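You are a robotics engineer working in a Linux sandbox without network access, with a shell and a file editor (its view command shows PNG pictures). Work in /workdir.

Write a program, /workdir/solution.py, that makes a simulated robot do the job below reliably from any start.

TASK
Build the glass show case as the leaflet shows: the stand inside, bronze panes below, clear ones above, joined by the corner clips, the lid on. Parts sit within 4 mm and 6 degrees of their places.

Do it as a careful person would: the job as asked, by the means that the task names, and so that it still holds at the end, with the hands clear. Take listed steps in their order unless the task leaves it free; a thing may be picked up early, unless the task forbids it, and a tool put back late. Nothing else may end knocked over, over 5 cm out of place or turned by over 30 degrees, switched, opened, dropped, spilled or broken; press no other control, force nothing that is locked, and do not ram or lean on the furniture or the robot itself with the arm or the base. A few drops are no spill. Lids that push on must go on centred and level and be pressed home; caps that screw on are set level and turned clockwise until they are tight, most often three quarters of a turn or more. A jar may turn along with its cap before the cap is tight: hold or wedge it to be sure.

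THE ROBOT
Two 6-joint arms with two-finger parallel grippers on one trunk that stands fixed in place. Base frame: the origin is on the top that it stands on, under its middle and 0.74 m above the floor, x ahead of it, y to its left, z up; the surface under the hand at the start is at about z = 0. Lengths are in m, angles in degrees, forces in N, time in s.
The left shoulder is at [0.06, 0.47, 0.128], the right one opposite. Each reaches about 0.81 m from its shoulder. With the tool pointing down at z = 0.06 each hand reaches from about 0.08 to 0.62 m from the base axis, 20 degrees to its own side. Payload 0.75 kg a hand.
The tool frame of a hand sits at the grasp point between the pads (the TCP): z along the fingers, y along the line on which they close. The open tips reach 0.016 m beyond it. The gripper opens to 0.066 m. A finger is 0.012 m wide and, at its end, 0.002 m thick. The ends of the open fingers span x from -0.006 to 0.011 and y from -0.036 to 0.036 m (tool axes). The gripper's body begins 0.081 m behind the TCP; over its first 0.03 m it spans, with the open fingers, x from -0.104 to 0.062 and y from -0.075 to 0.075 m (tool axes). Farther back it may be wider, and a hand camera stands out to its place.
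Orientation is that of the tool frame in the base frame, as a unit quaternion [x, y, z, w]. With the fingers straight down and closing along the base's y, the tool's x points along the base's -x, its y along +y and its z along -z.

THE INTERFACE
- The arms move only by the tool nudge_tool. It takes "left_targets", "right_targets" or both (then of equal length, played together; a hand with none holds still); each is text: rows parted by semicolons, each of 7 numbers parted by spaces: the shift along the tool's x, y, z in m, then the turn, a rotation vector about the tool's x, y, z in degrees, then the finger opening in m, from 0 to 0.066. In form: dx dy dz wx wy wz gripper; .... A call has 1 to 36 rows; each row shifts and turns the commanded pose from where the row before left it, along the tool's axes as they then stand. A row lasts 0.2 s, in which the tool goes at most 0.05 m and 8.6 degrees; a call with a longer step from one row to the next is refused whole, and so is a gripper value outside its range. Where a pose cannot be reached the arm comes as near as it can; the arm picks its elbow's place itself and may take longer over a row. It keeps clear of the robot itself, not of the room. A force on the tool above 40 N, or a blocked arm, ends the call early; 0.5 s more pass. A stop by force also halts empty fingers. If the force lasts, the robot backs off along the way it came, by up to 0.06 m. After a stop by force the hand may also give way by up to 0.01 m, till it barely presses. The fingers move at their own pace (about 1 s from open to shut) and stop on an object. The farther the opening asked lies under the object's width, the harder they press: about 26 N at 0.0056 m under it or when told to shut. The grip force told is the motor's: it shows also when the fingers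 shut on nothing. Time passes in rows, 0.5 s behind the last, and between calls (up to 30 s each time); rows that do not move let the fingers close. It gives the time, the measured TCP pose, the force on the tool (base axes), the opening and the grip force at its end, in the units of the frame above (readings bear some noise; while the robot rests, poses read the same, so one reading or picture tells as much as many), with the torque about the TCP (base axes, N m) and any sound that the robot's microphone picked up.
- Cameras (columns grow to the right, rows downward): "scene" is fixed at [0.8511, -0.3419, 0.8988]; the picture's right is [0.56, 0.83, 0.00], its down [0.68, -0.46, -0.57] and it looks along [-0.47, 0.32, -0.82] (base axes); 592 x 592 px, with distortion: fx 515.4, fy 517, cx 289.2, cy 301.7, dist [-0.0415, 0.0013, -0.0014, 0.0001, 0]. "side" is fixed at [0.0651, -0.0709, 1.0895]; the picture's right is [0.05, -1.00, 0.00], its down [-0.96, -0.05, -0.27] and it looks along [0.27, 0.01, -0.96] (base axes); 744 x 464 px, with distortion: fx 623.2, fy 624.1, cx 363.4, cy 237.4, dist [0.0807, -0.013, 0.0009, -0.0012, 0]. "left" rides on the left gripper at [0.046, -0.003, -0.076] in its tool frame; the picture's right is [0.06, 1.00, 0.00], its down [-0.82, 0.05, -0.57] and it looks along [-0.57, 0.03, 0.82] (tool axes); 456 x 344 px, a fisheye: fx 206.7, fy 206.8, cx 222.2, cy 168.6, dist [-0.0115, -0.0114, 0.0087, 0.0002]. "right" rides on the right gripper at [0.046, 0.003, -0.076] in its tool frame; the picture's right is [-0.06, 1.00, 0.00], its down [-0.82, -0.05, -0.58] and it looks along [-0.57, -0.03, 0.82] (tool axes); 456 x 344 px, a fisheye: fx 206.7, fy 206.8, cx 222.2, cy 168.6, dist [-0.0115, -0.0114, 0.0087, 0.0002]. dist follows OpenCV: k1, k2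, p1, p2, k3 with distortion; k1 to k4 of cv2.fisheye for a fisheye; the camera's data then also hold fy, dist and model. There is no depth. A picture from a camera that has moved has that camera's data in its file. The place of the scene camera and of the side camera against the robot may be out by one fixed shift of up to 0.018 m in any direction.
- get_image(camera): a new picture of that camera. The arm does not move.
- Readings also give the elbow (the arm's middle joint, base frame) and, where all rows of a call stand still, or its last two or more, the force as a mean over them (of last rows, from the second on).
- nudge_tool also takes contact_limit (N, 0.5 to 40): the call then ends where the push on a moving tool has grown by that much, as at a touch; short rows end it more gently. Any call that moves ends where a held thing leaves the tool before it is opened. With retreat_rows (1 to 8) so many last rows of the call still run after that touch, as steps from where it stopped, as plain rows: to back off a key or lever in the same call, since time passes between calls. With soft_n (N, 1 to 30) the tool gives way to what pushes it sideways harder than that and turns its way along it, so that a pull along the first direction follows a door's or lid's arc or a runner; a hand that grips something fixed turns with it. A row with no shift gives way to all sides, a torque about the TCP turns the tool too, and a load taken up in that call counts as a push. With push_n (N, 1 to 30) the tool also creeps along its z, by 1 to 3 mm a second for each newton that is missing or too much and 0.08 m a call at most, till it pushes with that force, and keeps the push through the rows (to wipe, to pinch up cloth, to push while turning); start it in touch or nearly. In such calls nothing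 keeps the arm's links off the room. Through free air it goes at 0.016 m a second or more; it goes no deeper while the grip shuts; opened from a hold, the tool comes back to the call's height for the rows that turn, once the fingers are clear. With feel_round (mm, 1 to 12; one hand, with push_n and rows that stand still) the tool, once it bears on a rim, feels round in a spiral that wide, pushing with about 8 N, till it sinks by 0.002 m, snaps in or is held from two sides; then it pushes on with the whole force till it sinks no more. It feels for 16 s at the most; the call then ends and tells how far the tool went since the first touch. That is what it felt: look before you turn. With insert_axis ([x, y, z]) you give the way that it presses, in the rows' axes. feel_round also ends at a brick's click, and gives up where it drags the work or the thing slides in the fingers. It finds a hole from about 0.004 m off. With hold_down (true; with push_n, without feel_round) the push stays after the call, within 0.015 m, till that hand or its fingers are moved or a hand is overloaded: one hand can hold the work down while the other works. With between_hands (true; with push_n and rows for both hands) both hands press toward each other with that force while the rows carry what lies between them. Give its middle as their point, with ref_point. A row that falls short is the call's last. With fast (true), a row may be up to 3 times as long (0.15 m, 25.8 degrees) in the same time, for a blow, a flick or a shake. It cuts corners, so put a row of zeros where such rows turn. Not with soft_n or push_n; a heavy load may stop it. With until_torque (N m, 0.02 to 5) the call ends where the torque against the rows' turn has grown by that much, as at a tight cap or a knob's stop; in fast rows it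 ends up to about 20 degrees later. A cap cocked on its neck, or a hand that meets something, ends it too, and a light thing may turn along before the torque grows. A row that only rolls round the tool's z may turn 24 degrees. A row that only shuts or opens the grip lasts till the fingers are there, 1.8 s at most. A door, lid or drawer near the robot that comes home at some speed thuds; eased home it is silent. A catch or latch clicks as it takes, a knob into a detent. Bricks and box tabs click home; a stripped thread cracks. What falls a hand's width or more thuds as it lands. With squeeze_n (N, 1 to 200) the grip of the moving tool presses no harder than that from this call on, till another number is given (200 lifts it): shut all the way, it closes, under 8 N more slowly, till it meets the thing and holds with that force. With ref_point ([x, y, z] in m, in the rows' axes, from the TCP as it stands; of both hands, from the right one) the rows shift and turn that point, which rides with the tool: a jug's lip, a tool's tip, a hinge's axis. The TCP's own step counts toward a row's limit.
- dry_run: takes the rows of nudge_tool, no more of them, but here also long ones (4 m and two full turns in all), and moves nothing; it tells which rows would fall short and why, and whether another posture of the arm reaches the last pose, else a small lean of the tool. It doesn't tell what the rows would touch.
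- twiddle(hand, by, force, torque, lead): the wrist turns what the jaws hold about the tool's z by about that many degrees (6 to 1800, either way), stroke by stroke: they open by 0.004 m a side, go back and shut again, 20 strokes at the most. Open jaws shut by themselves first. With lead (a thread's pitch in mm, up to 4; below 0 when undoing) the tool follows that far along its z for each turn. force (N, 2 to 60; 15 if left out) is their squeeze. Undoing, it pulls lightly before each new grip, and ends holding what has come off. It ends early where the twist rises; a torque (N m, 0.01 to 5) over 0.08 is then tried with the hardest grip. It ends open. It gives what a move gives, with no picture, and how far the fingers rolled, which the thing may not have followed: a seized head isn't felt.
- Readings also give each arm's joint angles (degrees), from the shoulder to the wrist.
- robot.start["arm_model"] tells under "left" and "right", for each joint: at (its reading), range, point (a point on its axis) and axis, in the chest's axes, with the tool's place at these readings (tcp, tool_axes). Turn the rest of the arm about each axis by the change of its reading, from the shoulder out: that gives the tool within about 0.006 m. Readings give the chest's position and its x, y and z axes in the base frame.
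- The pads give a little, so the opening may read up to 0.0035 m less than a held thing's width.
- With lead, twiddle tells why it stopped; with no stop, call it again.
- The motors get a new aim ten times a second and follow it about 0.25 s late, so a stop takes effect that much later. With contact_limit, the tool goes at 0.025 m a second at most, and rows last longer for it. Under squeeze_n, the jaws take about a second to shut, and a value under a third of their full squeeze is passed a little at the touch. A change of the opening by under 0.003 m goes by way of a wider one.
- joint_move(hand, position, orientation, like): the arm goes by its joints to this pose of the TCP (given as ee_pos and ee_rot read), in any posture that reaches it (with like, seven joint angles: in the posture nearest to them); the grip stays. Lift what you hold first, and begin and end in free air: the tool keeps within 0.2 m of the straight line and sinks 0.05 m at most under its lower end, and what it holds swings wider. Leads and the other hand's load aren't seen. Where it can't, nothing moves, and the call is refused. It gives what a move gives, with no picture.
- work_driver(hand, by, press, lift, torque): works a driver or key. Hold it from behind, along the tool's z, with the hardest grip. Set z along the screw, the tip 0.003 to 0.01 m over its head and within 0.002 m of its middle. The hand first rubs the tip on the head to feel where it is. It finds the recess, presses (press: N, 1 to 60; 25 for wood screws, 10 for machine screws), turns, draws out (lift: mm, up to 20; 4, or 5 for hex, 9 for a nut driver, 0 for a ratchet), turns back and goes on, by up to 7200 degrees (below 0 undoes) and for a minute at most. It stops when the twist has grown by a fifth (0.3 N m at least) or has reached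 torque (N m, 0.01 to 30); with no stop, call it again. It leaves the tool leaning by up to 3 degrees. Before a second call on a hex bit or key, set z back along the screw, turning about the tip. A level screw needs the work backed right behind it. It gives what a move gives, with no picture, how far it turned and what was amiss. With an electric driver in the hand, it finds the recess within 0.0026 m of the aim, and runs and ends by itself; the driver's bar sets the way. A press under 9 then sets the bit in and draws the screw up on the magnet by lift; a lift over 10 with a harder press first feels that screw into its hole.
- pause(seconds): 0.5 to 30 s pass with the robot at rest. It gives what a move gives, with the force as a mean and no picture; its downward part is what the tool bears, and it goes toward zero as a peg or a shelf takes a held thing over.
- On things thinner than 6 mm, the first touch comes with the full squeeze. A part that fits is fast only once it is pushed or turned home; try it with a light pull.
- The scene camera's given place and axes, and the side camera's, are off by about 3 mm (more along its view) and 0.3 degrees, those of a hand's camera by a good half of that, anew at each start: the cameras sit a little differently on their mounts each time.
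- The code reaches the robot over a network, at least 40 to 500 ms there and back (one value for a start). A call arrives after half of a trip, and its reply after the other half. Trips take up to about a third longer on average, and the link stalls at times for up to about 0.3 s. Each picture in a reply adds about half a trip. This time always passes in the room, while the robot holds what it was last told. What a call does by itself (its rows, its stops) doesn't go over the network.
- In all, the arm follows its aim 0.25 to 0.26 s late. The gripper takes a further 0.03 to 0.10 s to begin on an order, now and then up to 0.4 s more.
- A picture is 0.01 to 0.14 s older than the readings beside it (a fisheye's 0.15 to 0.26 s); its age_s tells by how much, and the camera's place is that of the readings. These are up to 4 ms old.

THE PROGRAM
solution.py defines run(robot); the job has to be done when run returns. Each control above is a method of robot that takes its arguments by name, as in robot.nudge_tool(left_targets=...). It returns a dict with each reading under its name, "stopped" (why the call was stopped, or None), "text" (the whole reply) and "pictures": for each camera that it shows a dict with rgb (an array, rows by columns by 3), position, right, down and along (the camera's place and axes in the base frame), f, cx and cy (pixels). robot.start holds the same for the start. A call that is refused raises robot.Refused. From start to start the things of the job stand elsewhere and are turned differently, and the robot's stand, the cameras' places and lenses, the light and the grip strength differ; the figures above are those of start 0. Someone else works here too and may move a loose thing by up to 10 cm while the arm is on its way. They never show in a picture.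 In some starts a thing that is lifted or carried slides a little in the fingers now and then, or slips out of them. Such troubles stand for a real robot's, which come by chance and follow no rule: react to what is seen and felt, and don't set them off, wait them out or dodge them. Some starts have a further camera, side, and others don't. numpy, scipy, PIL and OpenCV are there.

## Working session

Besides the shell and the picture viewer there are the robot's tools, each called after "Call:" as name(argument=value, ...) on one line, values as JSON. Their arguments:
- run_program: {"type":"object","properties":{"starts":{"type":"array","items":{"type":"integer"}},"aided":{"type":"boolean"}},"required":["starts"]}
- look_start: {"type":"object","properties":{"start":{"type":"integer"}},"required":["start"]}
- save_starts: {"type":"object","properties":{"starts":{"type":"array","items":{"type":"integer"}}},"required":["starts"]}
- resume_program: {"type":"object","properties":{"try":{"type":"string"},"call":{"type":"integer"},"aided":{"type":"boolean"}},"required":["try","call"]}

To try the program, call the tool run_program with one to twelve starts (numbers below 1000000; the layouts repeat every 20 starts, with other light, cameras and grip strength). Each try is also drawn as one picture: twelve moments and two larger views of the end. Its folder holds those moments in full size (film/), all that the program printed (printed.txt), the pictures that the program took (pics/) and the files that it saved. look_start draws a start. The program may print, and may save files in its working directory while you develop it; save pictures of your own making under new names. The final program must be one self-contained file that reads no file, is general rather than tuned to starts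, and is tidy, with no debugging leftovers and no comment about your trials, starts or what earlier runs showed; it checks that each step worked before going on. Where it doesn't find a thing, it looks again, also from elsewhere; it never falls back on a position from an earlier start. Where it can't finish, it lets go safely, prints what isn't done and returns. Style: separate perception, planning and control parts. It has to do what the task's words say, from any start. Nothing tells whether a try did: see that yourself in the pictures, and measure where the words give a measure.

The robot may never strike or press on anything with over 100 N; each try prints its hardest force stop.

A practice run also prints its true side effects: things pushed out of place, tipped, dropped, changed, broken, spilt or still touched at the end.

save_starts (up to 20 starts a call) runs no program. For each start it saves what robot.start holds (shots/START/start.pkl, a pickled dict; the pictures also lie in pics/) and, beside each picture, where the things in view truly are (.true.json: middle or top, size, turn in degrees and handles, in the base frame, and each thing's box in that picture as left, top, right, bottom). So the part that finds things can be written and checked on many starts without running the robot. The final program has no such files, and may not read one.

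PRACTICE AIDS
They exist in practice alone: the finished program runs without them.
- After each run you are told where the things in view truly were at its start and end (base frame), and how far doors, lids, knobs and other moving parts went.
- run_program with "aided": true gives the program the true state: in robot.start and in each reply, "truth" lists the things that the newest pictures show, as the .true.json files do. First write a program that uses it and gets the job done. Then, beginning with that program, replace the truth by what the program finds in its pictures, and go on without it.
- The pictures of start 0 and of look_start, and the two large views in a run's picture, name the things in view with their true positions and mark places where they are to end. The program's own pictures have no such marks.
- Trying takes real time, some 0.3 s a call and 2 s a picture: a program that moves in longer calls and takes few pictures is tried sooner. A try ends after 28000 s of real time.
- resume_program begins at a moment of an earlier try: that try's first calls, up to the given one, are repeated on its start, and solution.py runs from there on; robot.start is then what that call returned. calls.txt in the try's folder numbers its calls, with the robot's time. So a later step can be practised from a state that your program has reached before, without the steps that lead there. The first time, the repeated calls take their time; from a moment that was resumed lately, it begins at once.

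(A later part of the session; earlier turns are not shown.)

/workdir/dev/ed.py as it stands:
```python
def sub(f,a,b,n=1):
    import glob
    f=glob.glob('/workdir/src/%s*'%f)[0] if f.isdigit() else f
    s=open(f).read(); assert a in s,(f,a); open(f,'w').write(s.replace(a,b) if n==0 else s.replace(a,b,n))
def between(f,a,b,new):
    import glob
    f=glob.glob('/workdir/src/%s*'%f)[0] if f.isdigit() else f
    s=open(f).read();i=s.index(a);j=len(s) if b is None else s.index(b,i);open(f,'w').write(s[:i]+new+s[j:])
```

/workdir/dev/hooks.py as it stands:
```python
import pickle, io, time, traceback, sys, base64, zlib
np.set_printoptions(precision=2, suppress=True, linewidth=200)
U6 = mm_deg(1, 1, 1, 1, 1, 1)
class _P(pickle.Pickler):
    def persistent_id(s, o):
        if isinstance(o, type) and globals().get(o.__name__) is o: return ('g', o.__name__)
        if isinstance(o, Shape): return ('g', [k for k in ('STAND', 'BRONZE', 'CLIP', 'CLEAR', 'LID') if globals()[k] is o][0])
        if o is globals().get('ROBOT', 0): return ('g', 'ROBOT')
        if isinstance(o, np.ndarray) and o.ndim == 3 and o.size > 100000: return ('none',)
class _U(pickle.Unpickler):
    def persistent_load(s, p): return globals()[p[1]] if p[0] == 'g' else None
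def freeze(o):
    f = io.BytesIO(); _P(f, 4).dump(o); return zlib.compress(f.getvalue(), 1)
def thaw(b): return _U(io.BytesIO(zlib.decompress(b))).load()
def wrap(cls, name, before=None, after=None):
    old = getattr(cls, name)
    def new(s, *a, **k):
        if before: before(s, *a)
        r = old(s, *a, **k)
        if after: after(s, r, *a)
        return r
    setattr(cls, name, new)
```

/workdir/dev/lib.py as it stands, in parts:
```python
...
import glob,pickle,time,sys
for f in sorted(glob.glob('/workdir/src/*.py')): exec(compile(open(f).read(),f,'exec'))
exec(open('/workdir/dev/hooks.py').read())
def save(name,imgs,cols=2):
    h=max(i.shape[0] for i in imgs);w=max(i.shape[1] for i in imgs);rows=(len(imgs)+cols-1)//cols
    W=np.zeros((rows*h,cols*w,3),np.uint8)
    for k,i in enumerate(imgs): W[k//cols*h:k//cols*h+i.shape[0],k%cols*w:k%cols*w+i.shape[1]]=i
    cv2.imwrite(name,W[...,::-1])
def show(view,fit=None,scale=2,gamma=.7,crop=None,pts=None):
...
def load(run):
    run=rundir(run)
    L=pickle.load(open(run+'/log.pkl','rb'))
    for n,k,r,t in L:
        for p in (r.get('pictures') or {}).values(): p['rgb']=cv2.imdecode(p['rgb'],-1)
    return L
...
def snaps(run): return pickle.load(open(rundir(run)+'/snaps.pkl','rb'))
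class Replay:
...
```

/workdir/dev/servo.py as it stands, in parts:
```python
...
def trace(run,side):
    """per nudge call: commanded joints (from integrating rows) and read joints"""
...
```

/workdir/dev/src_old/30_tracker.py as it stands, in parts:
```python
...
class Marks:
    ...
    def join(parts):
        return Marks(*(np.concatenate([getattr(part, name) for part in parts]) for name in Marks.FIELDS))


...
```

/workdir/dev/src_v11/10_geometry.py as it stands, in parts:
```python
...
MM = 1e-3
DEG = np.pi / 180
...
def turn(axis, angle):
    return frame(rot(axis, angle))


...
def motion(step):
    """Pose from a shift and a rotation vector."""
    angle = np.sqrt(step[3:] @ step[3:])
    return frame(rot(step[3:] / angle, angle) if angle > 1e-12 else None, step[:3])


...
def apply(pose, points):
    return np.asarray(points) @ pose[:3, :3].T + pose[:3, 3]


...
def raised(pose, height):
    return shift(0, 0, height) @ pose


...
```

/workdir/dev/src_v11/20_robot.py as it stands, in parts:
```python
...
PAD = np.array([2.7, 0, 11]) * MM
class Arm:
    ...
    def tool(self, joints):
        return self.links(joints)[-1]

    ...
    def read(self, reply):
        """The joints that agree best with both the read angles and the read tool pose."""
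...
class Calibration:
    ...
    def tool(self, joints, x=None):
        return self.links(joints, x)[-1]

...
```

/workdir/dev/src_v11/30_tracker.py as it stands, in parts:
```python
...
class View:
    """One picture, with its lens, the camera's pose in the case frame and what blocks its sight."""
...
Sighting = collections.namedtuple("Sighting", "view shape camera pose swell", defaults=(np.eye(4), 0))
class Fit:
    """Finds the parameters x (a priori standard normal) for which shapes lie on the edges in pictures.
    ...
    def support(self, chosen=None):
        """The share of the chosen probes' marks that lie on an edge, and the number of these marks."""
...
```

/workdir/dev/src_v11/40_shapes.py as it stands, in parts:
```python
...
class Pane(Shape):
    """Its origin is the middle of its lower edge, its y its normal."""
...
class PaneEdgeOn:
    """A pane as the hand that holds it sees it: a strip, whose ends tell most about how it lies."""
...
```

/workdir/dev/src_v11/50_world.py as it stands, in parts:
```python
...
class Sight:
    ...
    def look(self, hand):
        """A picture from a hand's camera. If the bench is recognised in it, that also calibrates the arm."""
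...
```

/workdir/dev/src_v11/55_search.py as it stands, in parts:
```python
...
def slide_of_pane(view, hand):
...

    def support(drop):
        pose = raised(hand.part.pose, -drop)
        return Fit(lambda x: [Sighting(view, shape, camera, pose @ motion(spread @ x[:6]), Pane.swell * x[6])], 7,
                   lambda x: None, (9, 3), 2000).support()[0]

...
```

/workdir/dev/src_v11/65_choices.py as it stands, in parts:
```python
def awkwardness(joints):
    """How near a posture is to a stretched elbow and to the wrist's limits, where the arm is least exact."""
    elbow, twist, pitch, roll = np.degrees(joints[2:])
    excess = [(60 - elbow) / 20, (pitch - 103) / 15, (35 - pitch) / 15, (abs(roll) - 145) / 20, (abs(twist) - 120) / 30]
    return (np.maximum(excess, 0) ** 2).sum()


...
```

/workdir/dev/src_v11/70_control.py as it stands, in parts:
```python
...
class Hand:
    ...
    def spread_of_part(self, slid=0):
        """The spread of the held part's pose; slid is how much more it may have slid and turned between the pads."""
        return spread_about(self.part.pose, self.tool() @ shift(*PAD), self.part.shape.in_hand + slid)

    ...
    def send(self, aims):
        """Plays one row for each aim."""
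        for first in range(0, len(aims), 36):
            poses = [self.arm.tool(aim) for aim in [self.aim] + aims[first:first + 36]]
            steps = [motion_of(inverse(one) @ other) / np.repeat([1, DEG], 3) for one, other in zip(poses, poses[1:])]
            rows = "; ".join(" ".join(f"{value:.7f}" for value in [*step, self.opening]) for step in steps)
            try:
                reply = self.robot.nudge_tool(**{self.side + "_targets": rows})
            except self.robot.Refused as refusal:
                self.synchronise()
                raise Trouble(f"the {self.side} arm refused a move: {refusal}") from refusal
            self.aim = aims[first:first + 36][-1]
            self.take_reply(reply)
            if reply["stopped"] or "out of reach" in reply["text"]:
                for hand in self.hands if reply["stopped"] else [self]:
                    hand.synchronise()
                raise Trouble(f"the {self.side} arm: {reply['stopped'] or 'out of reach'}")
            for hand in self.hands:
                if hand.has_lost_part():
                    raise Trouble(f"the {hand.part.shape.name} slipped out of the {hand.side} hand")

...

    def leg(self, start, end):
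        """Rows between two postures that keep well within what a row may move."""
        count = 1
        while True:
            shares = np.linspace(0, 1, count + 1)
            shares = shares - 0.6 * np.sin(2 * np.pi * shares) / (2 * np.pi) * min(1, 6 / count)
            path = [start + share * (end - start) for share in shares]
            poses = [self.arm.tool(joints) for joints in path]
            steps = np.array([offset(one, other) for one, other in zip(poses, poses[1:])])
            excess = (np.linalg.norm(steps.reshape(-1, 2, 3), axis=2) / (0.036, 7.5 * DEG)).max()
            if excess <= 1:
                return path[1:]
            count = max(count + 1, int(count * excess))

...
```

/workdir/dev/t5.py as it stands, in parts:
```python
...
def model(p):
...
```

```bash
cd /workdir; cat dev/slidetest.py; cat src/20_robot.py
```

```text
# usage: slidetest.py glob step : two-view in-hand measures, as logged and with a synthetic slide
exec(open('dev/lib.py').read())
if os.environ.get('X'): exec(os.environ['X'])
TR={'stand':'display stand','clip':'corner clip','lid':'case lid'}
CEN={'stand':(0,0,.034),'clip':(.009,.009,0),'lid':(0,0,.0215)}
step=int(sys.argv[2]);rng=np.random.default_rng(1);res=collections.defaultdict(list);k=0
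for d in sorted(glob.glob('runs/'+sys.argv[1])):
    L=load(d);pl=np.array([t for l in L for t in (l[2].get('truth') or []) if t['name']=='case plinth'][0]['centre'])*(1,1,0);last=None
    for tag,i,b in snaps(d):
        if tag!='measure' or i==last: continue
        ROBOT=Replay(L,i);S,views,guesses,*rest=thaw(b);p=next(iter(guesses))
        if p.holder is None or len(views)<2 and isinstance(p.shape,Pane): continue
        last=i;k+=1
        if k%step: continue
        for v in views: refill(v,L)
        T=[t for v in views for t in (L[v.index][2].get('truth') or []) if t['name']==TR.get(p.shape.name,p.shape.name)]
        err=lambda f:min([np.linalg.norm(np.array(t['centre'])-pl-apply(f.pose,CEN.get(p.shape.name,(0,0,.0545)))) for t in T],default=np.nan)/MM
        h=p.holder;others={q:g for q,g in guesses.items() if q is not p};f0=S.measure(views,guesses,*rest)[p]
        t0=time.time();f1=measure_in_hand(S,views,h,others)[p];t1=time.time()-t0
        big=isinstance(p.shape,Pane);sl=rng.uniform(0,20 if big else 6);tu=rng.normal(0,6 if big else 10)
        tool=h.tool();hold=inverse(tool)@f1.pose
        h.hold=shift(*tool[2,:3]*(1,0,1)*sl*MM)@about(PAD,turn(EY,tu*DEG))@hold;h.carry()
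        f2=measure_in_hand(S,views,h,others)[p]
        e=[err(f) for f in (f0,f1,f2)];res[p.shape.name].append(e+[t1]+list(FITS[-1].x[:2]*p.shape.swell))
        if max(e[1:])>4 or e[0]>4: print(d[-3:],i,p.shape.name,len(views),'err %.0f %.0f %.0f'%tuple(e),'sup %.2f %.2f %.2f'%(f0.support,f1.support,f2.support),'slid %.0f %.0f'%(sl,tu),flush=True)
for n,v in res.items(): v=np.array(v);print(n,len(v),'bad',(v[:,:3]>4).sum(0),'median',np.nanmedian(v,0).round(2))
# ======================================================================================
# The robot: kinematics, outline and calibration
# ======================================================================================

SIDES = ("left", "right")
WIDE_OPEN = 0.066
PAD = np.array([2.7, 0, 11]) * MM


class Arm:
    """One arm's kinematics in the base frame, as its motors read them."""

    AXES = (EZ, EY, EY, EZ, EY, EZ)
    LEVERS = np.array([(0, 0, 0), (0, 0, 0), (0.05955, 0, 0.3), (0, 0, 0.3), (0, 0, 0), (0, 0, 0)])
    HAND = 0.1998
    LOW = np.radians([-175, -104, 13, -175, -105, -175])
    HIGH = np.radians([175, 70, 178, 175, 126, 175])
    MASSES = ((1, 0.8, (0.042, 0, 0.21)), (2, 0.75, (0, 0, 0.165)), (5, 0.9, (-0.008, 0, 0.09)))

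    def __init__(self, side, start):
        self.side = side
        self.shoulder = np.round(start["chest position"], 3) + start["arm_model"][side]["point"][1]
        self.signs = np.array([-1, 1, 1, -1, 1, -1]) if side == "left" else np.ones(6)

    def links(self, joints):
        """The frames behind the six joints, and the tool's."""
        poses = [frame(None, self.shoulder)]
        for axis, angle, lever in zip(self.AXES, joints, self.LEVERS):
            poses.append(poses[-1] @ frame(rot(axis, angle), lever))
        return np.array(poses[1:] + [poses[-1] @ shift(0, 0, self.HAND)])

    def tool(self, joints):
        return self.links(joints)[-1]

    def axes(self, links):
        return np.einsum("nij,nj->ni", links[:6, :3, :3], self.AXES)

    def jacobian(self, joints):
        links = self.links(joints)
        axes = self.axes(links)
        return np.r_[np.cross(axes, links[6, :3, 3] - links[:6, :3, 3]).T, axes.T]

    def weight(self, joints):
        """The torque of the arm's own weight on each joint."""
        links = self.links(joints)
        axes, torque = self.axes(links), np.zeros(6)
        for link, mass, centre in self.MASSES:
            lever = (apply(links[link], centre) - links[:6, :3, 3]) * (np.arange(6) <= link)[:, None]
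            torque += 9.81 * mass * (axes[:, 1] * lever[:, 0] - axes[:, 0] * lever[:, 1])
        return torque

    def solve(self, pose):
        """The joints (elbow up, wrist bent forward) for a tool pose, or None if it is out of reach."""
        wrist = pose[:3, 3] - pose[:3, 2] * self.HAND - self.shoulder
        upper, fore = np.linalg.norm(self.LEVERS[2:4], axis=1)
        kink = np.arctan2(self.LEVERS[2, 0], self.LEVERS[2, 2])
        cosine = (wrist @ wrist - upper ** 2 - fore ** 2) / (2 * upper * fore)
        if abs(cosine) >= 1:
            return None
        bend = np.arccos(cosine)
        waist = np.arctan2(wrist[1], wrist[0])
        lean = np.arctan2(np.hypot(*wrist[:2]), wrist[2]) - np.arctan2(fore * np.sin(bend), upper + fore * cosine)
        rest = (rot(EZ, waist) @ rot(EY, lean + bend)).T @ pose[:3, :3]
        joints = np.array([waist, lean - kink, bend + kink, np.arctan2(rest[1, 2], rest[0, 2]),
                           np.arccos(np.clip(rest[2, 2], -1, 1)), np.arctan2(rest[2, 1], -rest[2, 0])])
        return joints if (joints > self.LOW).all() and (joints < self.HIGH).all() else None

    def read(self, reply):
        """The joints that agree best with both the read angles and the read tool pose."""
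        joints = np.radians(np.delete(reply[self.side + "_joint angles"], 2)) * self.signs
        pose = frame(Rotation.from_quat(reply[self.side + "_ee_rot"]).as_matrix(), reply[self.side + "_ee_pos"])
        trust = 1 / np.repeat([0.08 * MM, 0.06 * DEG], 3)
        rows = np.r_[self.jacobian(joints) * trust[:, None], np.eye(6) / (0.04 * DEG)]
        misses = np.r_[offset(self.tool(joints), pose) * trust, np.zeros(6)]
        return joints + np.linalg.lstsq(rows, misses, rcond=None)[0]


FINGER = union([
    hull([(x, y, 16.5) for x in (-2, 8) for y in (0, 2.3)] + [(x, y, -47) for x in (-24.5, 21) for y in (5, 29)]),
    hull([(x, y, z) for x, z in ((24, -43), (31, -47), (31, -57), (24, -81), (-30, -81), (-25, -47)) for y in (3, 31)])])
RAIL = box((-36, 30), (-75, 75), (-135, -79))
FRONT = union([RAIL, box((-106, -30), (-30, 30), (-150, -77)), box((30, 64), (-20, 20), (-110, -62))])
PALM = union([FRONT, box((-40, 40), (-40, 40), (-225, -135))])
TRUNK = cylinder(40, 0, 900, 8)
TURRET = cylinder(85, -128, 35, 8)
FEET = union([cylinder(68, 0, 70)] + [piece.at(shift(0, side * 0.47, 0)) for side in (1, -1) for piece in (
    cylinder(122, 0, 20).at(shift(0.03, 0, 0)), box((-170, 130), (-75, 75), (0, 165)))])
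LIMBS = ((1, box((-35, 75), (-45, 45), (0, 330))), (2, box((-30, 30), (-42, 42), (0, 205))),
         (3, box((-24, 24), (-40, 40), (-95, 0))))


@functools.lru_cache(maxsize=None)
def fingers(width_mm):
    """Each finger's blade and root, in the tool frame."""
    return union([FINGER.at(np.diag([1.0, side, 1, 1]) @ shift(0, width_mm * MM / 2, 0)) for side in (1, -1)])


def outline(links, width):
    """The moving body of an arm."""
    hand = union([fingers(round(width / MM)), PALM]).at(links[6])
    return union([hand] + [limb.at(links[index]) for index, limb in LIMBS])


Forecast = collections.namedtuple("Forecast", "pose spread slopes")


class Calibration:
    """Where an arm truly is, in the case frame, when its motors read given angles.

    The unknowns are the pose of its foot, each joint's offset and give under weight, and its camera's seat.
    """

    SPREAD = np.r_[12 * MM, 12 * MM, 5 * MM, np.array([0.5, 0.5, 0.8]) * DEG, np.full(6, 2 * DEG),
                   np.array([0.01, 0.3, 0.3, 2, 2, 2]) * DEG, np.full(3, 1.7 * MM), np.full(3, 0.17 * DEG)]
    SEATS = {"left": motion(np.array([46.47, -2.71, -76.25, -489.7, -461.4, 1458.9]) * MM),
             "right": motion(np.array([46.45, 2.79, -76.64, -468.8, -497.9, 1574.3]) * MM)}
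    TOO_ODD = 26

    def __init__(self, arm, base):
        self.arm, self.rough_base = arm, base
        self.x, self.covariance, self.lessons = np.zeros(len(self.SPREAD)), np.eye(len(self.SPREAD)), []

    def terms(self, x=None):
        return ((self.x if x is None else x) * self.SPREAD).reshape(4, 6)

    def base(self, x=None):
        return self.rough_base @ motion(self.terms(x)[0])

    def bend(self, joints, x=None):
        _, offsets, give, _ = self.terms(x)
        return offsets + give * self.arm.weight(joints)

    def links(self, joints, x=None):
        return self.base(x) @ self.arm.links(joints + self.bend(joints, x))

    def tool(self, joints, x=None):
        return self.links(joints, x)[-1]

    def seat(self, x=None):
        return self.SEATS[self.arm.side] @ motion(self.terms(x)[3])

    def camera(self, joints, x=None):
        return self.tool(joints, x) @ self.seat(x)

    def solve(self, tool):
        """The joint readings at which the tool truly has this pose, or None."""
        true = self.arm.solve(inverse(self.base()) @ tool)
        return None if true is None else true - self.bend(true - self.terms()[1])

    def expect(self, predict, noise):
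        """A pose predicted from the unknowns, its spread, and how it changes with them."""
        pose = predict(self.x)
        slopes = np.stack([motion_of(inverse(pose) @ predict(self.x + step)) / 0.01
                           for step in 0.01 * np.eye(len(self.x))], 1)
        return Forecast(pose, np.linalg.cholesky(slopes @ self.covariance @ slopes.T + np.diag(noise ** 2)), slopes)

    def learn(self, forecast, fit, noise):
        """Adds what a fit about a forecast tells. Earlier lessons that do not square with all the others are left aside."""
        spread, doubt = forecast.spread, np.linalg.inv(fit.information + 1e-6 * np.eye(6))
        weights = np.linalg.inv(np.linalg.cholesky(spread @ doubt @ spread.T + np.diag(noise ** 2)))
        self.lessons.append(weights @ np.c_[forecast.slopes, forecast.slopes @ self.x + spread @ (fit.x + doubt @ fit.x)])
        lessons = np.array(self.lessons)
        while True:
            rows, values = lessons[..., :-1], lessons[..., -1]
            self.covariance = np.linalg.inv(np.eye(len(self.x)) + np.einsum("nia,nib->ab", rows, rows))
            self.x = self.covariance @ np.einsum("nia,ni->a", rows, values)
            misses, freedom = values - rows @ self.x, np.eye(6) - rows @ self.covariance @ rows.transpose(0, 2, 1)
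            oddness = np.einsum("ni,nij,nj->n", misses, np.linalg.inv(freedom), misses)
            if oddness.max() < self.TOO_ODD or oddness.argmax() == len(lessons) - 1:
                return
            lessons = np.delete(lessons, oddness.argmax(), 0)
```

```bash
cd /workdir; cat > dev/slidedata.py <<'E'
exec(open('dev/lib.py').read())
out=[]
for d in sorted(glob.glob('runs/'+sys.argv[1])):
    L=load(d);pl=np.array([t for l in L for t in (l[2].get('truth') or []) if t['name']=='case plinth'][0]['centre'])*(1,1,0)
    idx=[(int(l.split()[0]),float(l.split()[2])) for l in open(d+'/trace.txt') if l.split()[1]=='slide']
    S={i:b for tag,i,b in snaps(d) if tag=='look'}
    for i,s in idx:
        ROBOT=Replay(L,i-1);sight,hand=thaw(S[i-1]);v=sight.look(hand);v.index=i
        T=[np.array(t['centre'])-pl for t in (L[i][2].get('truth') or []) if t['name']==hand.part.shape.name]
        c=apply(hand.part.pose,(0,0,.0545));e=min(T,key=lambda t:np.linalg.norm(t-c))-c if T else np.full(3,np.nan)
        out.append((d[-3:],i,s,e/MM,freeze((hand,v)),cv2.imencode('.png',L[i][2]['pictures'][hand.side]['rgb'])[1],{k:x for k,x in L[i][2]['pictures'][hand.side].items() if k!='rgb'}))
        if s>0 or e[2]<-3*MM: print(d[-3:],i,hand.part.shape.name,hand.side,'est',s,'true',(e/MM).round(1),'lean %.0f'%np.degrees(np.arccos(-hand.tool()[2,2])),'grip',(apply(hand.grip.tool,PAD)/MM).round(),flush=True)
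pickle.dump(out,open('dev/slidedata.pkl','wb'));print(len(out))
E
python3 dev/slidedata.py "026_*"
```

```text
352 137 bronze pane left est 5.0 true [-0.1  0.  -0.3] lean 30 grip [22.  0. 94.]
352 171 bronze pane left est 15.0 true [ -0.3   0.9 -15.2] lean 15 grip [ 0.  0. 92.]
462 52 bronze pane left est 10.0 true [-0.   0.4 -0.5] lean 30 grip [22.  0. 94.]
462 73 bronze pane left est 10.0 true [-0.1  0.3 -0.5] lean 30 grip [22.  0. 94.]
462 105 bronze pane left est 10.0 true [ 0.1  0.2 -0.7] lean 30 grip [22.  0. 94.]
462 125 bronze pane left est 10.0 true [-0.5  2.5 -4.1] lean 30 grip [22.  0. 94.]
462 148 bronze pane left est 10.0 true [ 0.7 -0.3  0.8] lean 30 grip [-22.   0.  94.]
462 221 bronze pane left est 5.0 true [ 0.  -0.9  0.8] lean 0 grip [ 0.  0. 92.]
470 59 bronze pane right est 10.0 true [ 0.5  0.5 -0. ] lean 30 grip [-22.   0.  94.]
481 128 bronze pane left est 25.0 true [-0.4 -0.6 -0.5] lean 30 grip [ 0.  0. 92.]
481 242 bronze pane left est 10.0 true [0.4 0.5 1. ] lean 15 grip [ 0.  0. 92.]
481 473 clear pane right est 10.0 true [-0.2  0.  -0.3] lean 30 grip [-22.   0.  94.]
481 493 clear pane right est 10.0 true [ 0.5 -0.1 -0.2] lean 30 grip [-22.   0.  94.]
484 302 clear pane right est 0.0 true [ 0.1 -2.2 -3.9] lean 30 grip [-22.   0.  94.]
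484 304 clear pane right est 5.0 true [ 0.4 -2.5 -3.7] lean 30 grip [-22.   0.  94.]
486 405 clear pane right est 5.0 true [0.6 0.  0.6] lean 42 grip [-22.   0.  94.]
489 136 bronze pane left est 25.0 true [0.4 0.1 0.8] lean 30 grip [ 0.  0. 92.]
497 61 bronze pane right est 25.0 true [ 0.5  0.7 -0.2] lean 30 grip [-22.   0.  94.]
497 182 bronze pane left est 10.0 true [ 0.7 -0.7  0.5] lean 15 grip [ 0.  0. 92.]
193
```

```bash
cd /workdir; cat > dev/slideprof.py <<'E'
exec(open('dev/lib.py').read())
D=pickle.load(open('dev/slidedata.pkl','rb'));ROBOT=None
def get(r):
    hand,v=thaw(r[4]);w=View(dict(r[6],rgb=cv2.imdecode(r[5],-1)),v.gains);v.rgb,v.smooth=w.rgb,w.smooth;return hand,v
def fit(view,hand,drop):
    shape, camera = PaneEdgeOn(hand.part.shape), hand.model.camera(hand.joints)
    spread = hand.spread_of_part() * (0.8, 0.8, 0.8, 1, 0.4, 1)
    pose = raised(hand.part.pose, -drop)
    return Fit(lambda x: [Sighting(view, shape, camera, pose @ motion(spread @ x[:6]), Pane.swell * x[6])], 7,lambda x: None, (9, 3), 2000)
if __name__=='__main__':
  ims=[]
  for r in D:
    if r[2]>=10:
        hand,v=get(r);F=[fit(v,hand,d*MM) for d in range(0,30,5)]
        print(r[0],r[1],r[3][2].round(),' '.join('%.2f'%f.support()[0] for f in F),'n',[int(f.support()[1]) for f in F],F[int(r[2]/5)].x.round(1),F[0].x.round(1))
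        if (r[0],r[1]) in (('352',171),('462',52),('481',128),('481',473),('497',61),('489',136)):
            ims+=[show(v,F[0],1.3,crop=(130,0,330,344)),show(v,F[int(r[2]/5)],1.3,crop=(130,0,330,344))]
  save('v/a.png',ims,6)
E
python3 dev/slideprof.py
```

```text
352 171 -15.0 0.49 0.36 0.68 0.70 0.70 0.58 n [119, 110, 82, 83, 82, 70] [-1.1 -0.2  0.5 -0.1  0.2 -0.1  0.3] [ 1.7 -1.8 -0.5 -0.4  0.4 -0.2 -0.4]
462 52 -1.0 0.55 0.58 0.63 0.37 0.34 0.36 n [97, 90, 73, 73, 69, 68] [-0.9  1.2 -1.5  0.3  0.  -0.1  1.4] [ 0.2 -0.  -0.   0.1 -0.2 -0.3  1. ]
462 73 -0.0 0.68 0.71 0.79 0.53 0.36 0.35 n [99, 94, 75, 74, 80, 76] [-1.1  1.6 -1.8  0.3  0.1  0.1  1.4] [-0.  -0.1 -0.2 -0.1 -0.1 -0.1  1. ]
462 105 -1.0 0.56 0.59 0.60 0.42 0.54 0.55 n [98, 91, 86, 83, 70, 69] [-0.9  1.6 -1.7  0.3  0.1 -0.5  1.4] [ 0.1  0.2 -0.2  0.2 -0.1 -0.6  1. ]
462 125 -4.0 0.46 0.46 0.49 0.49 0.48 0.45 n [96, 94, 89, 86, 87, 82] [-0.1 -0.4 -0.1  0.3 -0.1  0.4  0.3] [ 0.7 -0.6  0.7  0.1 -0.5 -0.3  0.8]
462 148 1.0 0.73 0.73 0.77 0.74 0.72 0.70 n [101, 102, 90, 93, 90, 88] [ 1.6  0.6  1.1 -0.7 -0.4 -0.1  1.5] [-0.2  0.  -0.4 -0.4 -0.1 -0.2  0.7]
470 59 -0.0 0.68 0.73 0.74 0.68 0.68 0.60 n [78, 66, 70, 55, 54, 53] [-0.9 -0.2 -1.6  0.3 -0.8  0.3  1. ] [-0.1 -0.1  0.4  0.2 -0.7  0.1  0.7]
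481 128 -0.0 0.37 0.36 0.18 0.48 0.48 0.55 n [60, 54, 47, 45, 41, 39] [ 0.2 -1.   0.3 -0.2 -0.1 -0.6 -2.1] [-0.1  0.3 -0.1 -0.1 -0.1 -0.2  0.1]
481 242 1.0 0.45 0.42 0.59 0.05 0.05 0.05 n [44, 36, 36, 36, 35, 34] [ 0.3  0.6 -1.   2.7  0.5  0.1  3.3] [-0.3  0.2 -0.2  0.4  0.1  0.2  0.4]
481 473 -0.0 0.83 0.86 0.87 0.66 0.54 0.66 n [78, 74, 71, 64, 69, 77] [-0.6 -2.  -1.6  1.1  0.4  0.8  1.5] [ 0.4 -0.6 -0.1  1.   0.2  0.9  1. ]
481 493 -0.0 0.81 0.85 0.86 0.84 0.68 0.60 n [71, 67, 66, 67, 60, 79] [-0.6 -2.  -1.5  0.5  0.4  0.6  1.4] [ 0.2 -0.5 -0.1  0.5  0.2  0.8  0.9]
489 136 1.0 0.49 0.48 0.22 0.47 0.47 0.57 n [60, 55, 45, 43, 40, 39] [-0.5 -1.   0.3  0.2 -0.2 -0.6 -1.9] [ 0.   0.4 -0.1  0.4 -0.2 -0.3  0.1]
497 61 -0.0 0.53 0.49 0.49 0.51 0.51 0.56 n [86, 75, 69, 66, 65, 62] [ 0.4 -0.   0.1  0.1  0.7  2.2  3. ] [-0.3 -0.2 -0.8  1.2 -1.2 -0.4  0. ]
497 182 1.0 0.58 0.59 0.62 0.55 0.53 0.47 n [94, 62, 57, 52, 50, 48] [ 0.   2.6 -0.4 -0.9  0.4  0.5 -0.3] [ 0.3  0.7 -0.9 -1.7  0.3  0.  -0.5]
```

View /workdir/v/a.png

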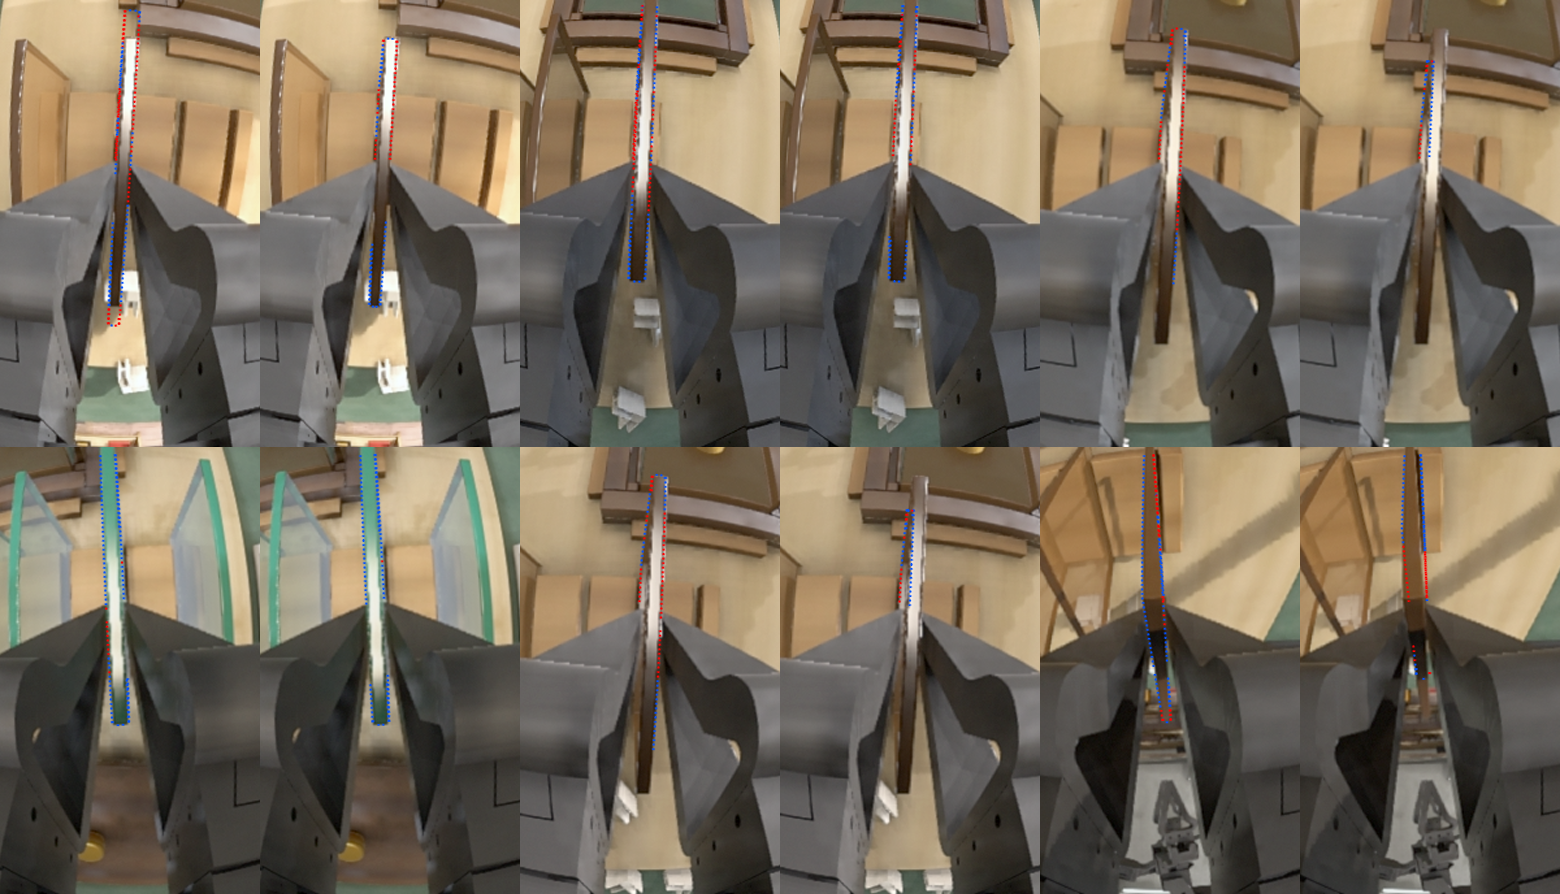

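```bash
cd /workdir; cat > dev/slideprof2.py <<'E'
__name__='x'
exec(open('dev/slideprof.py').read())
R=[]
for r in D:
    hand,v=get(r);row=[]
    for d in range(-20,30,5):
        f=fit(v,hand,d*MM);row.append((*f.support(),f.score,(f.x**2).sum()))
    R.append(row)
pickle.dump((np.array(R),np.array([r[3][2] for r in D])),open('dev/slideR.pkl','wb'))
E
time python3 dev/slideprof2.py; cat > dev/t21.py <<'E'
import pickle,numpy as np
R,T=pickle.load(open('dev/slideR.pkl','rb'));neg=T>-2.5
sup,n,sc,x2=np.moveaxis(R,-1,0)
def ev(name,S,pen):
    out=[]
    for k in (4,2,1,0):   # believed pose is k: true slide = (4-k)*5
        s=S[:,k:k+6]-pen*(np.arange(6)>0);e=s.argmax(1)*5
        out.append('%d: >=10 %3d, ==5 %3d'%((4-k)*5,(e[neg]>=10).sum(),(e[neg]==5).sum()))
    s=S[:,4:]-pen*(np.arange(6)>0)
    print(name,pen,' | '.join(out),'real',s[T<-10].argmax(1)*5)
print(neg.sum())
for p in (.03,.06,.1): ev('sup',sup,p)
for lam in (.01,.02):
  for p in (.03,.06): ev('sup-%g'%lam,sup-lam*x2,p)
for c in (.3,.4,.5):
  for p in (1,3,5): ev('llr%g'%c,sc-.3*n*np.log(c),p)
E
python3 dev/t21.py
```

```text
189
sup 0.03 0: >=10  12, ==5   3 | 10: >=10 138, ==5  30 | 15: >=10 182, ==5   2 | 20: >=10 187, ==5   2 real [15]
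sup 0.06 0: >=10   5, ==5   0 | 10: >=10 103, ==5  27 | 15: >=10 167, ==5   2 | 20: >=10 179, ==5   2 real [15]
sup 0.1 0: >=10   3, ==5   0 | 10: >=10  72, ==5  24 | 15: >=10 143, ==5   1 | 20: >=10 168, ==5   0 real [15]
sup-0.01 0.03 0: >=10   3, ==5   1 | 10: >=10 162, ==5   9 | 15: >=10 184, ==5   2 | 20: >=10 187, ==5   2 real [15]
sup-0.01 0.06 0: >=10   1, ==5   0 | 10: >=10 148, ==5   7 | 15: >=10 177, ==5   2 | 20: >=10 187, ==5   2 real [15]
sup-0.02 0.03 0: >=10   1, ==5   2 | 10: >=10 163, ==5  15 | 15: >=10 184, ==5   2 | 20: >=10 188, ==5   1 real [15]
sup-0.02 0.06 0: >=10   1, ==5   0 | 10: >=10 155, ==5   8 | 15: >=10 179, ==5   2 | 20: >=10 188, ==5   1 real [15]
llr0.3 1 0: >=10   0, ==5   2 | 10: >=10 154, ==5  15 | 15: >=10 178, ==5  10 | 20: >=10 188, ==5   1 real [15]
llr0.3 3 0: >=10   0, ==5   2 | 10: >=10 133, ==5  11 | 15: >=10 164, ==5   6 | 20: >=10 184, ==5   1 real [15]
llr0.3 5 0: >=10   0, ==5   2 | 10: >=10 102, ==5   7 | 15: >=10 155, ==5   5 | 20: >=10 171, ==5   0 real [15]
llr0.4 1 0: >=10   1, ==5   2 | 10: >=10 157, ==5  14 | 15: >=10 179, ==5   9 | 20: >=10 188, ==5   1 real [15]
llr0.4 3 0: >=10   0, ==5   2 | 10: >=10 143, ==5  10 | 15: >=10 168, ==5   7 | 20: >=10 188, ==5   1 real [15]
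llr0.4 5 0: >=10   0, ==5   0 | 10: >=10 112, ==5   5 | 15: >=10 159, ==5   5 | 20: >=10 177, ==5   0 real [15]
llr0.5 1 0: >=10   1, ==5   2 | 10: >=10 163, ==5  10 | 15: >=10 182, ==5   5 | 20: >=10 188, ==5   1 real [15]
llr0.5 3 0: >=10   0, ==5   0 | 10: >=10 149, ==5   7 | 15: >=10 174, ==5   5 | 20: >=10 188, ==5   1 real [15]
llr0.5 5 0: >=10   0, ==5   0 | 10: >=10 122, ==5   5 | 15: >=10 164, ==5   3 | 20: >=10 180, ==5   0 real [15]
real	1m1.715s
user	0m38.812s
sys	0m0.452s
```

```bash
cd /workdir; python3 - <<'E'
exec(open('dev/ed.py').read())
between('55',"    def support(drop):\n        pose = raised(hand.part.pose, -drop)",None,'''    def likelihood(drop):
        pose = raised(hand.part.pose, -drop)
        fit = Fit(lambda x: [Sighting(view, shape, camera, pose @ motion(spread @ x[:6]), Pane.swell * x[6])], 7,
                  lambda x: None, (9, 3), 2000)
        return fit.score + Fit.TRUST * np.log(2) * fit.support()[1] - 3 * (drop > 0)

    return max(np.arange(0, 30, 5) * MM, key=likelihood)


''')
sub('70','''        """Plays one row for each aim."""
''','''        """Plays one row for each aim, or more where the step is too long."""
        aims = [each for before, aim in zip([self.aim] + aims, aims) for each in self.leg(before, aim, (0.048, 8.3 * DEG))]
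''')
sub('70','''    def leg(self, start, end):
        """Rows between two postures that keep well within what a row may move."""''','''    def leg(self, start, end, longest=(0.036, 7.5 * DEG)):
        """Rows between two postures, none with more than the longest shift and turn."""''')
sub('70',"axis=2) / (0.036, 7.5 * DEG)).max()","axis=2) / longest).max()")
sub('60','''"""How near a posture is to a stretched elbow and to the wrist's limits, where the arm is least exact."""''','''"""How near a posture is to a stretched or folded elbow and to the wrist's limits."""''')
sub('60',"excess = [(60 - elbow) / 20, (pitch - 103) / 15,","excess = [(60 - elbow) / 20, (elbow - 142) / 12, (pitch - 103) / 15,")
import cv2,numpy as np
ims=[cv2.imread('runs/%s/film.png'%r)[600:1000,120:520] for r in ('017_start23','020_start362','021_start368','022_start414')]
cv2.imwrite('v/a.png',cv2.resize(np.vstack([np.hstack(ims[:2]),np.hstack(ims[2:])]),None,fx=1.6,fy=1.6,interpolation=cv2.INTER_CUBIC))
E
sed -n '/def awkwardness/,/return/p' src/60_planning.py; cat src/10_geometry.py; cat dev/mkres.py; python3 -c "import mujoco" 
```

```text
"""Builds the glass show case: stand, bronze panes, corner clips, clear panes, lid.

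All planning is done in the case frame: its origin lies on the table under the plinth's middle,
its x runs along the racks, its y toward the bronze rack, its z up.
"""
import collections
import contextlib
import functools
import itertools

import cv2
import numpy as np
from scipy.ndimage import maximum_filter1d
from scipy.optimize import linear_sum_assignment, linprog
from scipy.sparse.csgraph import dijkstra
from scipy.spatial import ConvexHull
from scipy.spatial.transform import Rotation

# ======================================================================================
# Geometry
# ======================================================================================

MM = 1e-3
DEG = np.pi / 180
EX, EY, EZ = np.eye(3)


def rot(axis, angle):
    """Rotation matrix about a unit axis."""
    x, y, z = axis
    cross = np.array([[0, -z, y], [z, 0, -x], [-y, x, 0]], float)
    return np.eye(3) + np.sin(angle) * cross + (1 - np.cos(angle)) * cross @ cross


def frame(rotation=None, position=None):
    pose = np.eye(4)
    if rotation is not None:
        pose[:3, :3] = rotation
    if position is not None:
        pose[:3, 3] = position
    return pose


def shift(x, y, z):
    return frame(None, (x, y, z))


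def turn(axis, angle):
    return frame(rot(axis, angle))


def inverse(pose):
    return frame(pose[:3, :3].T, -pose[:3, :3].T @ pose[:3, 3])


def motion(step):
    """Pose from a shift and a rotation vector."""
    angle = np.sqrt(step[3:] @ step[3:])
    return frame(rot(step[3:] / angle, angle) if angle > 1e-12 else None, step[:3])


def motion_of(pose):
    return np.r_[pose[:3, 3], Rotation.from_matrix(pose[:3, :3]).as_rotvec()]


def apply(pose, points):
    return np.asarray(points) @ pose[:3, :3].T + pose[:3, 3]


def nudged(pose, step):
    """The pose shifted and turned about its own origin, along the outer frame's axes."""
    return frame(motion(step)[:3, :3] @ pose[:3, :3], pose[:3, 3] + step[:3])


def offset(pose, goal):
    """The step by which nudged() takes a pose to a goal."""
    return np.r_[goal[:3, 3] - pose[:3, 3], Rotation.from_matrix(goal[:3, :3] @ pose[:3, :3].T).as_rotvec()]


def raised(pose, height):
    return shift(0, 0, height) @ pose


def about(point, pose):
    """The same turn, made about a point."""
    return shift(*point) @ pose @ shift(*-np.asarray(point))


def swing(points):
    """For each point, the matrix that gives its travel from a small shift and turn about the origin."""
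    turning = np.cross(np.eye(3), np.asarray(points)[:, None]).transpose(0, 2, 1)
    return np.concatenate([np.broadcast_to(np.eye(3), turning.shape), turning], 2)


def mm_deg(*values):
    """Three lengths and three angles, in metres and radians."""
    return np.array(values) * np.repeat([MM, DEG], 3)


def unit(vectors):
    vectors = np.asarray(vectors, float)
    return vectors / (np.linalg.norm(vectors, axis=-1, keepdims=True) + 1e-12)


def corners(*spans):
    return np.array(list(itertools.product(*spans)), float)


def ring(radius, height, count=12):
    angles = np.arange(count) * 2 * np.pi / count
    return np.c_[radius * np.cos(angles), radius * np.sin(angles), np.full(count, height)]


class Body:
    """A union of convex pieces, each kept as its corner points and its bounding planes."""

    def __init__(self, points, planes, counts):
        self.points, self.planes, self.counts = points, planes, counts
        self.first_points, self.first_planes = (np.cumsum(counts, 0) - counts).T

    def at(self, pose):
        normals = self.planes[:, :3] @ pose[:3, :3].T
        levels = self.planes[:, 3:] - normals @ pose[:3, 3:]
        return Body(apply(pose, self.points), np.concatenate([normals, levels], 1), self.counts)

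    def gaps(self, other):
        """Lower bounds of the distances between the pieces of two bodies; below zero where they overlap."""
        return np.maximum(self.beyond_faces(other), other.beyond_faces(self).T)

    def beyond_faces(self, other):
        nearest = np.minimum.reduceat(self.planes[:, :3] @ other.points.T, other.first_points, axis=1)
        return np.maximum.reduceat(nearest + self.planes[:, 3:], self.first_planes, axis=0)

    def hides(self, eye, points, grown=0.0):
        """Which lines of sight from the eye pass through the body before they reach their points."""
        start = self.planes[:, :3] @ eye + self.planes[:, 3] - grown
        rate = (points - eye) @ self.planes[:, :3].T + 1e-13
        hit = -start / rate
        enter = np.maximum.reduceat(np.where(rate < 0, hit, 0), self.first_planes, axis=1)
        leave = np.minimum.reduceat(np.where(rate > 0, hit, 1), self.first_planes, axis=1)
        return (np.maximum(enter, 0) < np.minimum(leave, 1)).any(1)


def union(bodies):
    return Body(*(np.concatenate([getattr(body, name) for body in bodies]) for name in ("points", "planes", "counts")))


def hull(points_mm):
    points = np.asarray(points_mm, float) * MM
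    planes = np.unique(ConvexHull(points).equations.round(7), axis=0)
    return Body(points, planes, np.array([[len(points), len(planes)]]))


def box(xs, ys, zs):
    return hull(corners(xs, ys, zs))


def block(xs, ys, zs):
    """A box with further planes that touch its upper edges, so that the gaps to slanting things are told more exactly."""
    plain = box(xs, ys, zs)
    normals = np.array([rot(EZ, k * np.pi / 2) @ rot(EY, -slant * DEG) @ EX for k in range(4) for slant in (10, 22, 35, 50, 68)])
    planes = np.r_[plain.planes, np.c_[normals, -(normals @ plain.points.T).max(1)]]
    return Body(plain.points, planes, np.array([[8, len(planes)]]))


def cylinder(radius, low, high, count=12):
    return hull(np.r_[ring(radius, low, count), ring(radius, high, count)])


# usage: mkres.py run call [tag] -> dev/res.py holding the snapshot made at that call
import sys,glob,pickle,base64
d=sorted(glob.glob('/workdir/runs/%03d_*'%int(sys.argv[1])))[0];tag=sys.argv[3] if len(sys.argv)>3 else 'advance'
b=[b for t,i,b in pickle.load(open(d+'/snaps.pkl','rb')) if t==tag and i==int(sys.argv[2])][-1]
open('/workdir/dev/res.py','w').write('SNAP = base64.b64decode(%r)\n'%base64.b64encode(b))
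print(d,len(b))Traceback (most recent call last):
  File "<stdin>", line 20, in <module>
  File "<string>", line 4, in sub
AssertionError: ('/workdir/src/60_planning.py', '"""How near a posture is to a stretched elbow and to the wrist\'s limits, where the arm is least exact."""')
```

View /workdir/v/a.png

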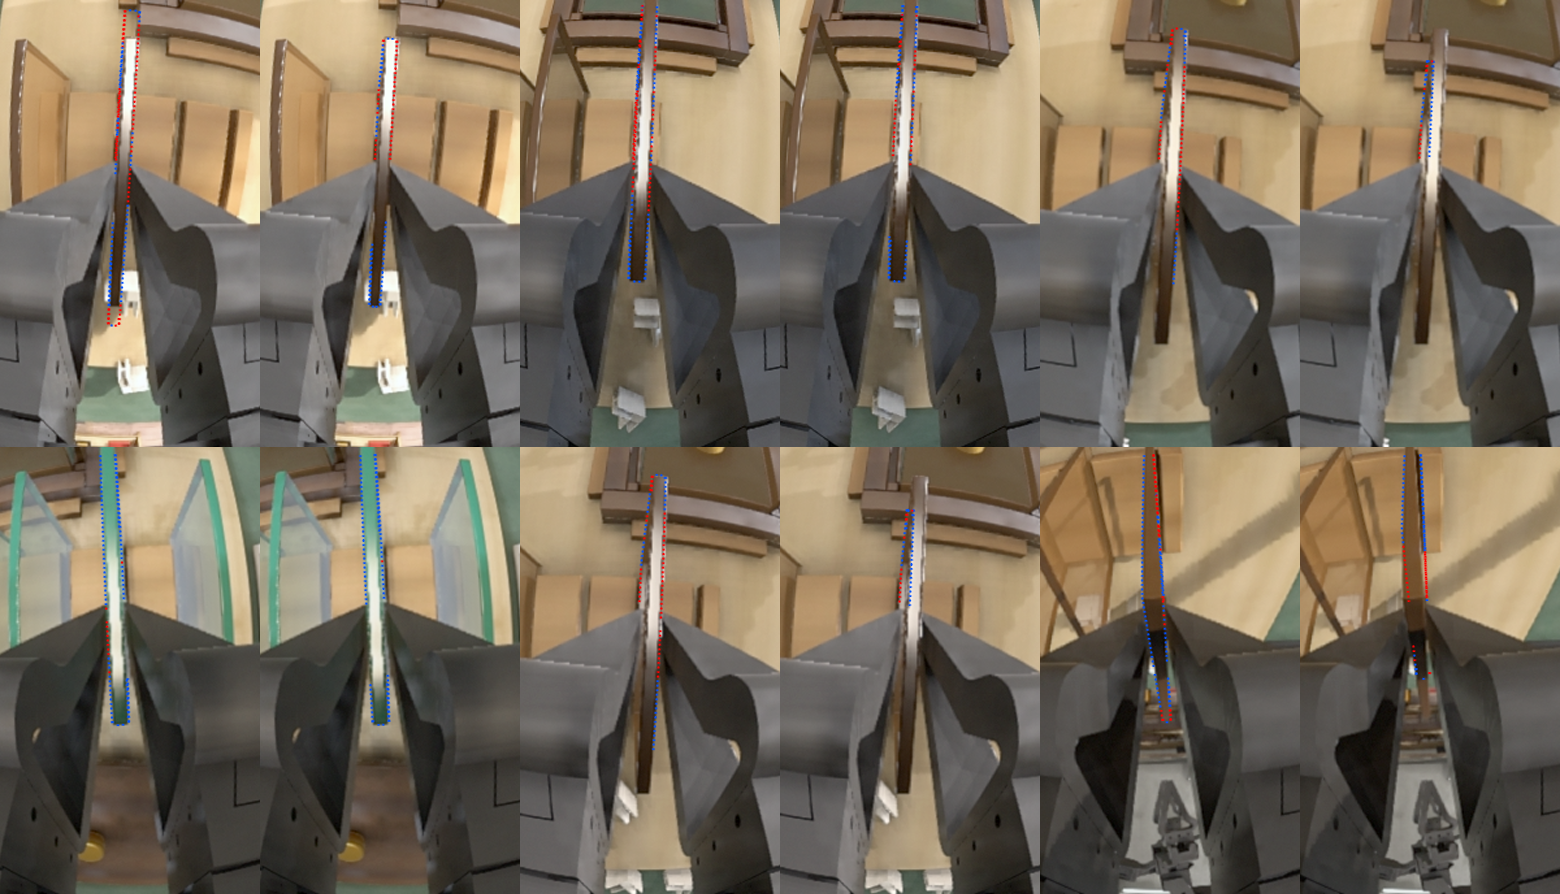

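```bash
cd /workdir; grep -n "def awkwardness" src/*.py; python3 - <<'E'
exec(open('dev/ed.py').read())
import glob
f=[g for g in glob.glob('/workdir/src/*.py') if 'def awkwardness' in open(g).read()][0]
sub(f,'''"""How near a posture is to a stretched elbow and to the wrist's limits, where the arm is least exact."""''','''"""How near a posture is to a stretched or folded elbow and to the wrist's limits."""''')
sub(f,"excess = [(60 - elbow) / 20, (pitch - 103) / 15,","excess = [(60 - elbow) / 20, (elbow - 142) / 12, (pitch - 103) / 15,")
import cv2,numpy as np
ims=[cv2.imread('runs/%s/film.png'%r)[600:1000,120:520] for r in ('017_start23','020_start362','021_start368','022_start414')]
cv2.imwrite('v/b.png',cv2.resize(np.vstack([np.hstack(ims[:2]),np.hstack(ims[2:])]),None,fx=1.6,fy=1.6,interpolation=cv2.INTER_CUBIC))
E
diff -r src dev/src_v11; sed -n 1,200p src/60_planning.py | tail -20; grep -n "^def \|^class " src/60_planning.py src/65_choices.py
```

```text
src/65_choices.py:1:def awkwardness(joints):
diff -r src/55_search.py dev/src_v11/55_search.py
230c230
<     def likelihood(drop):
---
>     def support(drop):
232,234c232,233
<         fit = Fit(lambda x: [Sighting(view, shape, camera, pose @ motion(spread @ x[:6]), Pane.swell * x[6])], 7,
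<                   lambda x: None, (9, 3), 2000)
<         return fit.score + Fit.TRUST * np.log(2) * fit.support()[1] - 3 * (drop > 0)
---
>         return Fit(lambda x: [Sighting(view, shape, camera, pose @ motion(spread @ x[:6]), Pane.swell * x[6])], 7,
>                    lambda x: None, (9, 3), 2000).support()[0]
236c235
<     return max(np.arange(0, 30, 5) * MM, key=likelihood)
---
>     return max(np.arange(0, 30, 5) * MM, key=lambda drop: support(drop) - 0.03 * (drop > 0))
diff -r src/65_choices.py dev/src_v11/65_choices.py
2c2
<     """How near a posture is to a stretched or folded elbow and to the wrist's limits."""
---
>     """How near a posture is to a stretched elbow and to the wrist's limits, where the arm is least exact."""
4c4
<     excess = [(60 - elbow) / 20, (elbow - 142) / 12, (pitch - 103) / 15, (35 - pitch) / 15, (abs(roll) - 145) / 20, (abs(twist) - 120) / 30]
---
>     excess = [(60 - elbow) / 20, (pitch - 103) / 15, (35 - pitch) / 15, (abs(roll) - 145) / 20, (abs(twist) - 120) / 30]
diff -r src/70_control.py dev/src_v11/70_control.py
141,142c141
<         """Plays one row for each aim, or more where the step is too long."""
<         aims = [each for before, aim in zip([self.aim] + aims, aims) for each in self.leg(before, aim, (0.048, 8.3 * DEG))]
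---
>         """Plays one row for each aim."""
181,182c180,181
<     def leg(self, start, end, longest=(0.036, 7.5 * DEG)):
<         """Rows between two postures, none with more than the longest shift and turn."""
---
>     def leg(self, start, end):
>         """Rows between two postures that keep well within what a row may move."""
190c189
<             excess = (np.linalg.norm(steps.reshape(-1, 2, 3), axis=2) / longest).max()
---
>             excess = (np.linalg.norm(steps.reshape(-1, 2, 3), axis=2) / (0.036, 7.5 * DEG)).max()
    """The tool pose whose camera lies at eye and sees the target just beyond the fingertips."""
    along = unit(target - eye)
    side = unit(np.cross(along, EZ + 0.01 * EX))
    rotation = np.c_[np.cross(side, along), side, along] @ rot(EZ, roll) @ rot(EY, 17 * DEG)
    return frame(rotation, eye) @ shift(-0.0465, 0, 0.0764)


def vantages(hand, room, target, distances, elevations, turns=16):
    """Free postures from which the hand's camera looks at the target, each with the effort of going there."""
    for distance, elevation, k in itertools.product(distances, elevations, range(turns)):
        eye = target + distance * rot(EZ, 2 * np.pi * k / turns) @ rot(EY, -elevation * DEG) @ EX
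        postures = (posture(hand, tool_looking(eye, target, roll * DEG)) for roll in (0, 90, 180, 270))
        efforts = [(travel(joints, hand.joints) + 0.12 * awkwardness(joints), joints) for joints in postures if joints is not None]
        yield from itertools.islice((way for way in cheapest_first(efforts) if room.clearance(way[1]) > room.MARGIN), 1)


def cheapest_first(ways):
    return sorted(ways, key=lambda way: way[0])


src/60_planning.py:9:def posture(hand, tool):
src/60_planning.py:15:def travel(one, other):
src/60_planning.py:19:class Room:
src/60_planning.py:86:def shortest_path(lengths, passable):
src/60_planning.py:101:def tool_looking(eye, target, roll):
src/60_planning.py:109:def vantages(hand, room, target, distances, elevations, turns=16):
src/60_planning.py:118:def cheapest_first(ways):
src/65_choices.py:1:def awkwardness(joints):
src/65_choices.py:8:def sameness(target, camera, others):
src/65_choices.py:14:def watching(hand, room, hiders, points, doubts, unlike):
src/65_choices.py:38:def headroom(part_top, tool, width):
src/65_choices.py:43:def opening_for(shape, grip):
src/65_choices.py:47:class Planner:
src/65_choices.py:204:def choose(world, hands, parts):
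src/65_choices.py:223:def make_room(world, hands, part):
```

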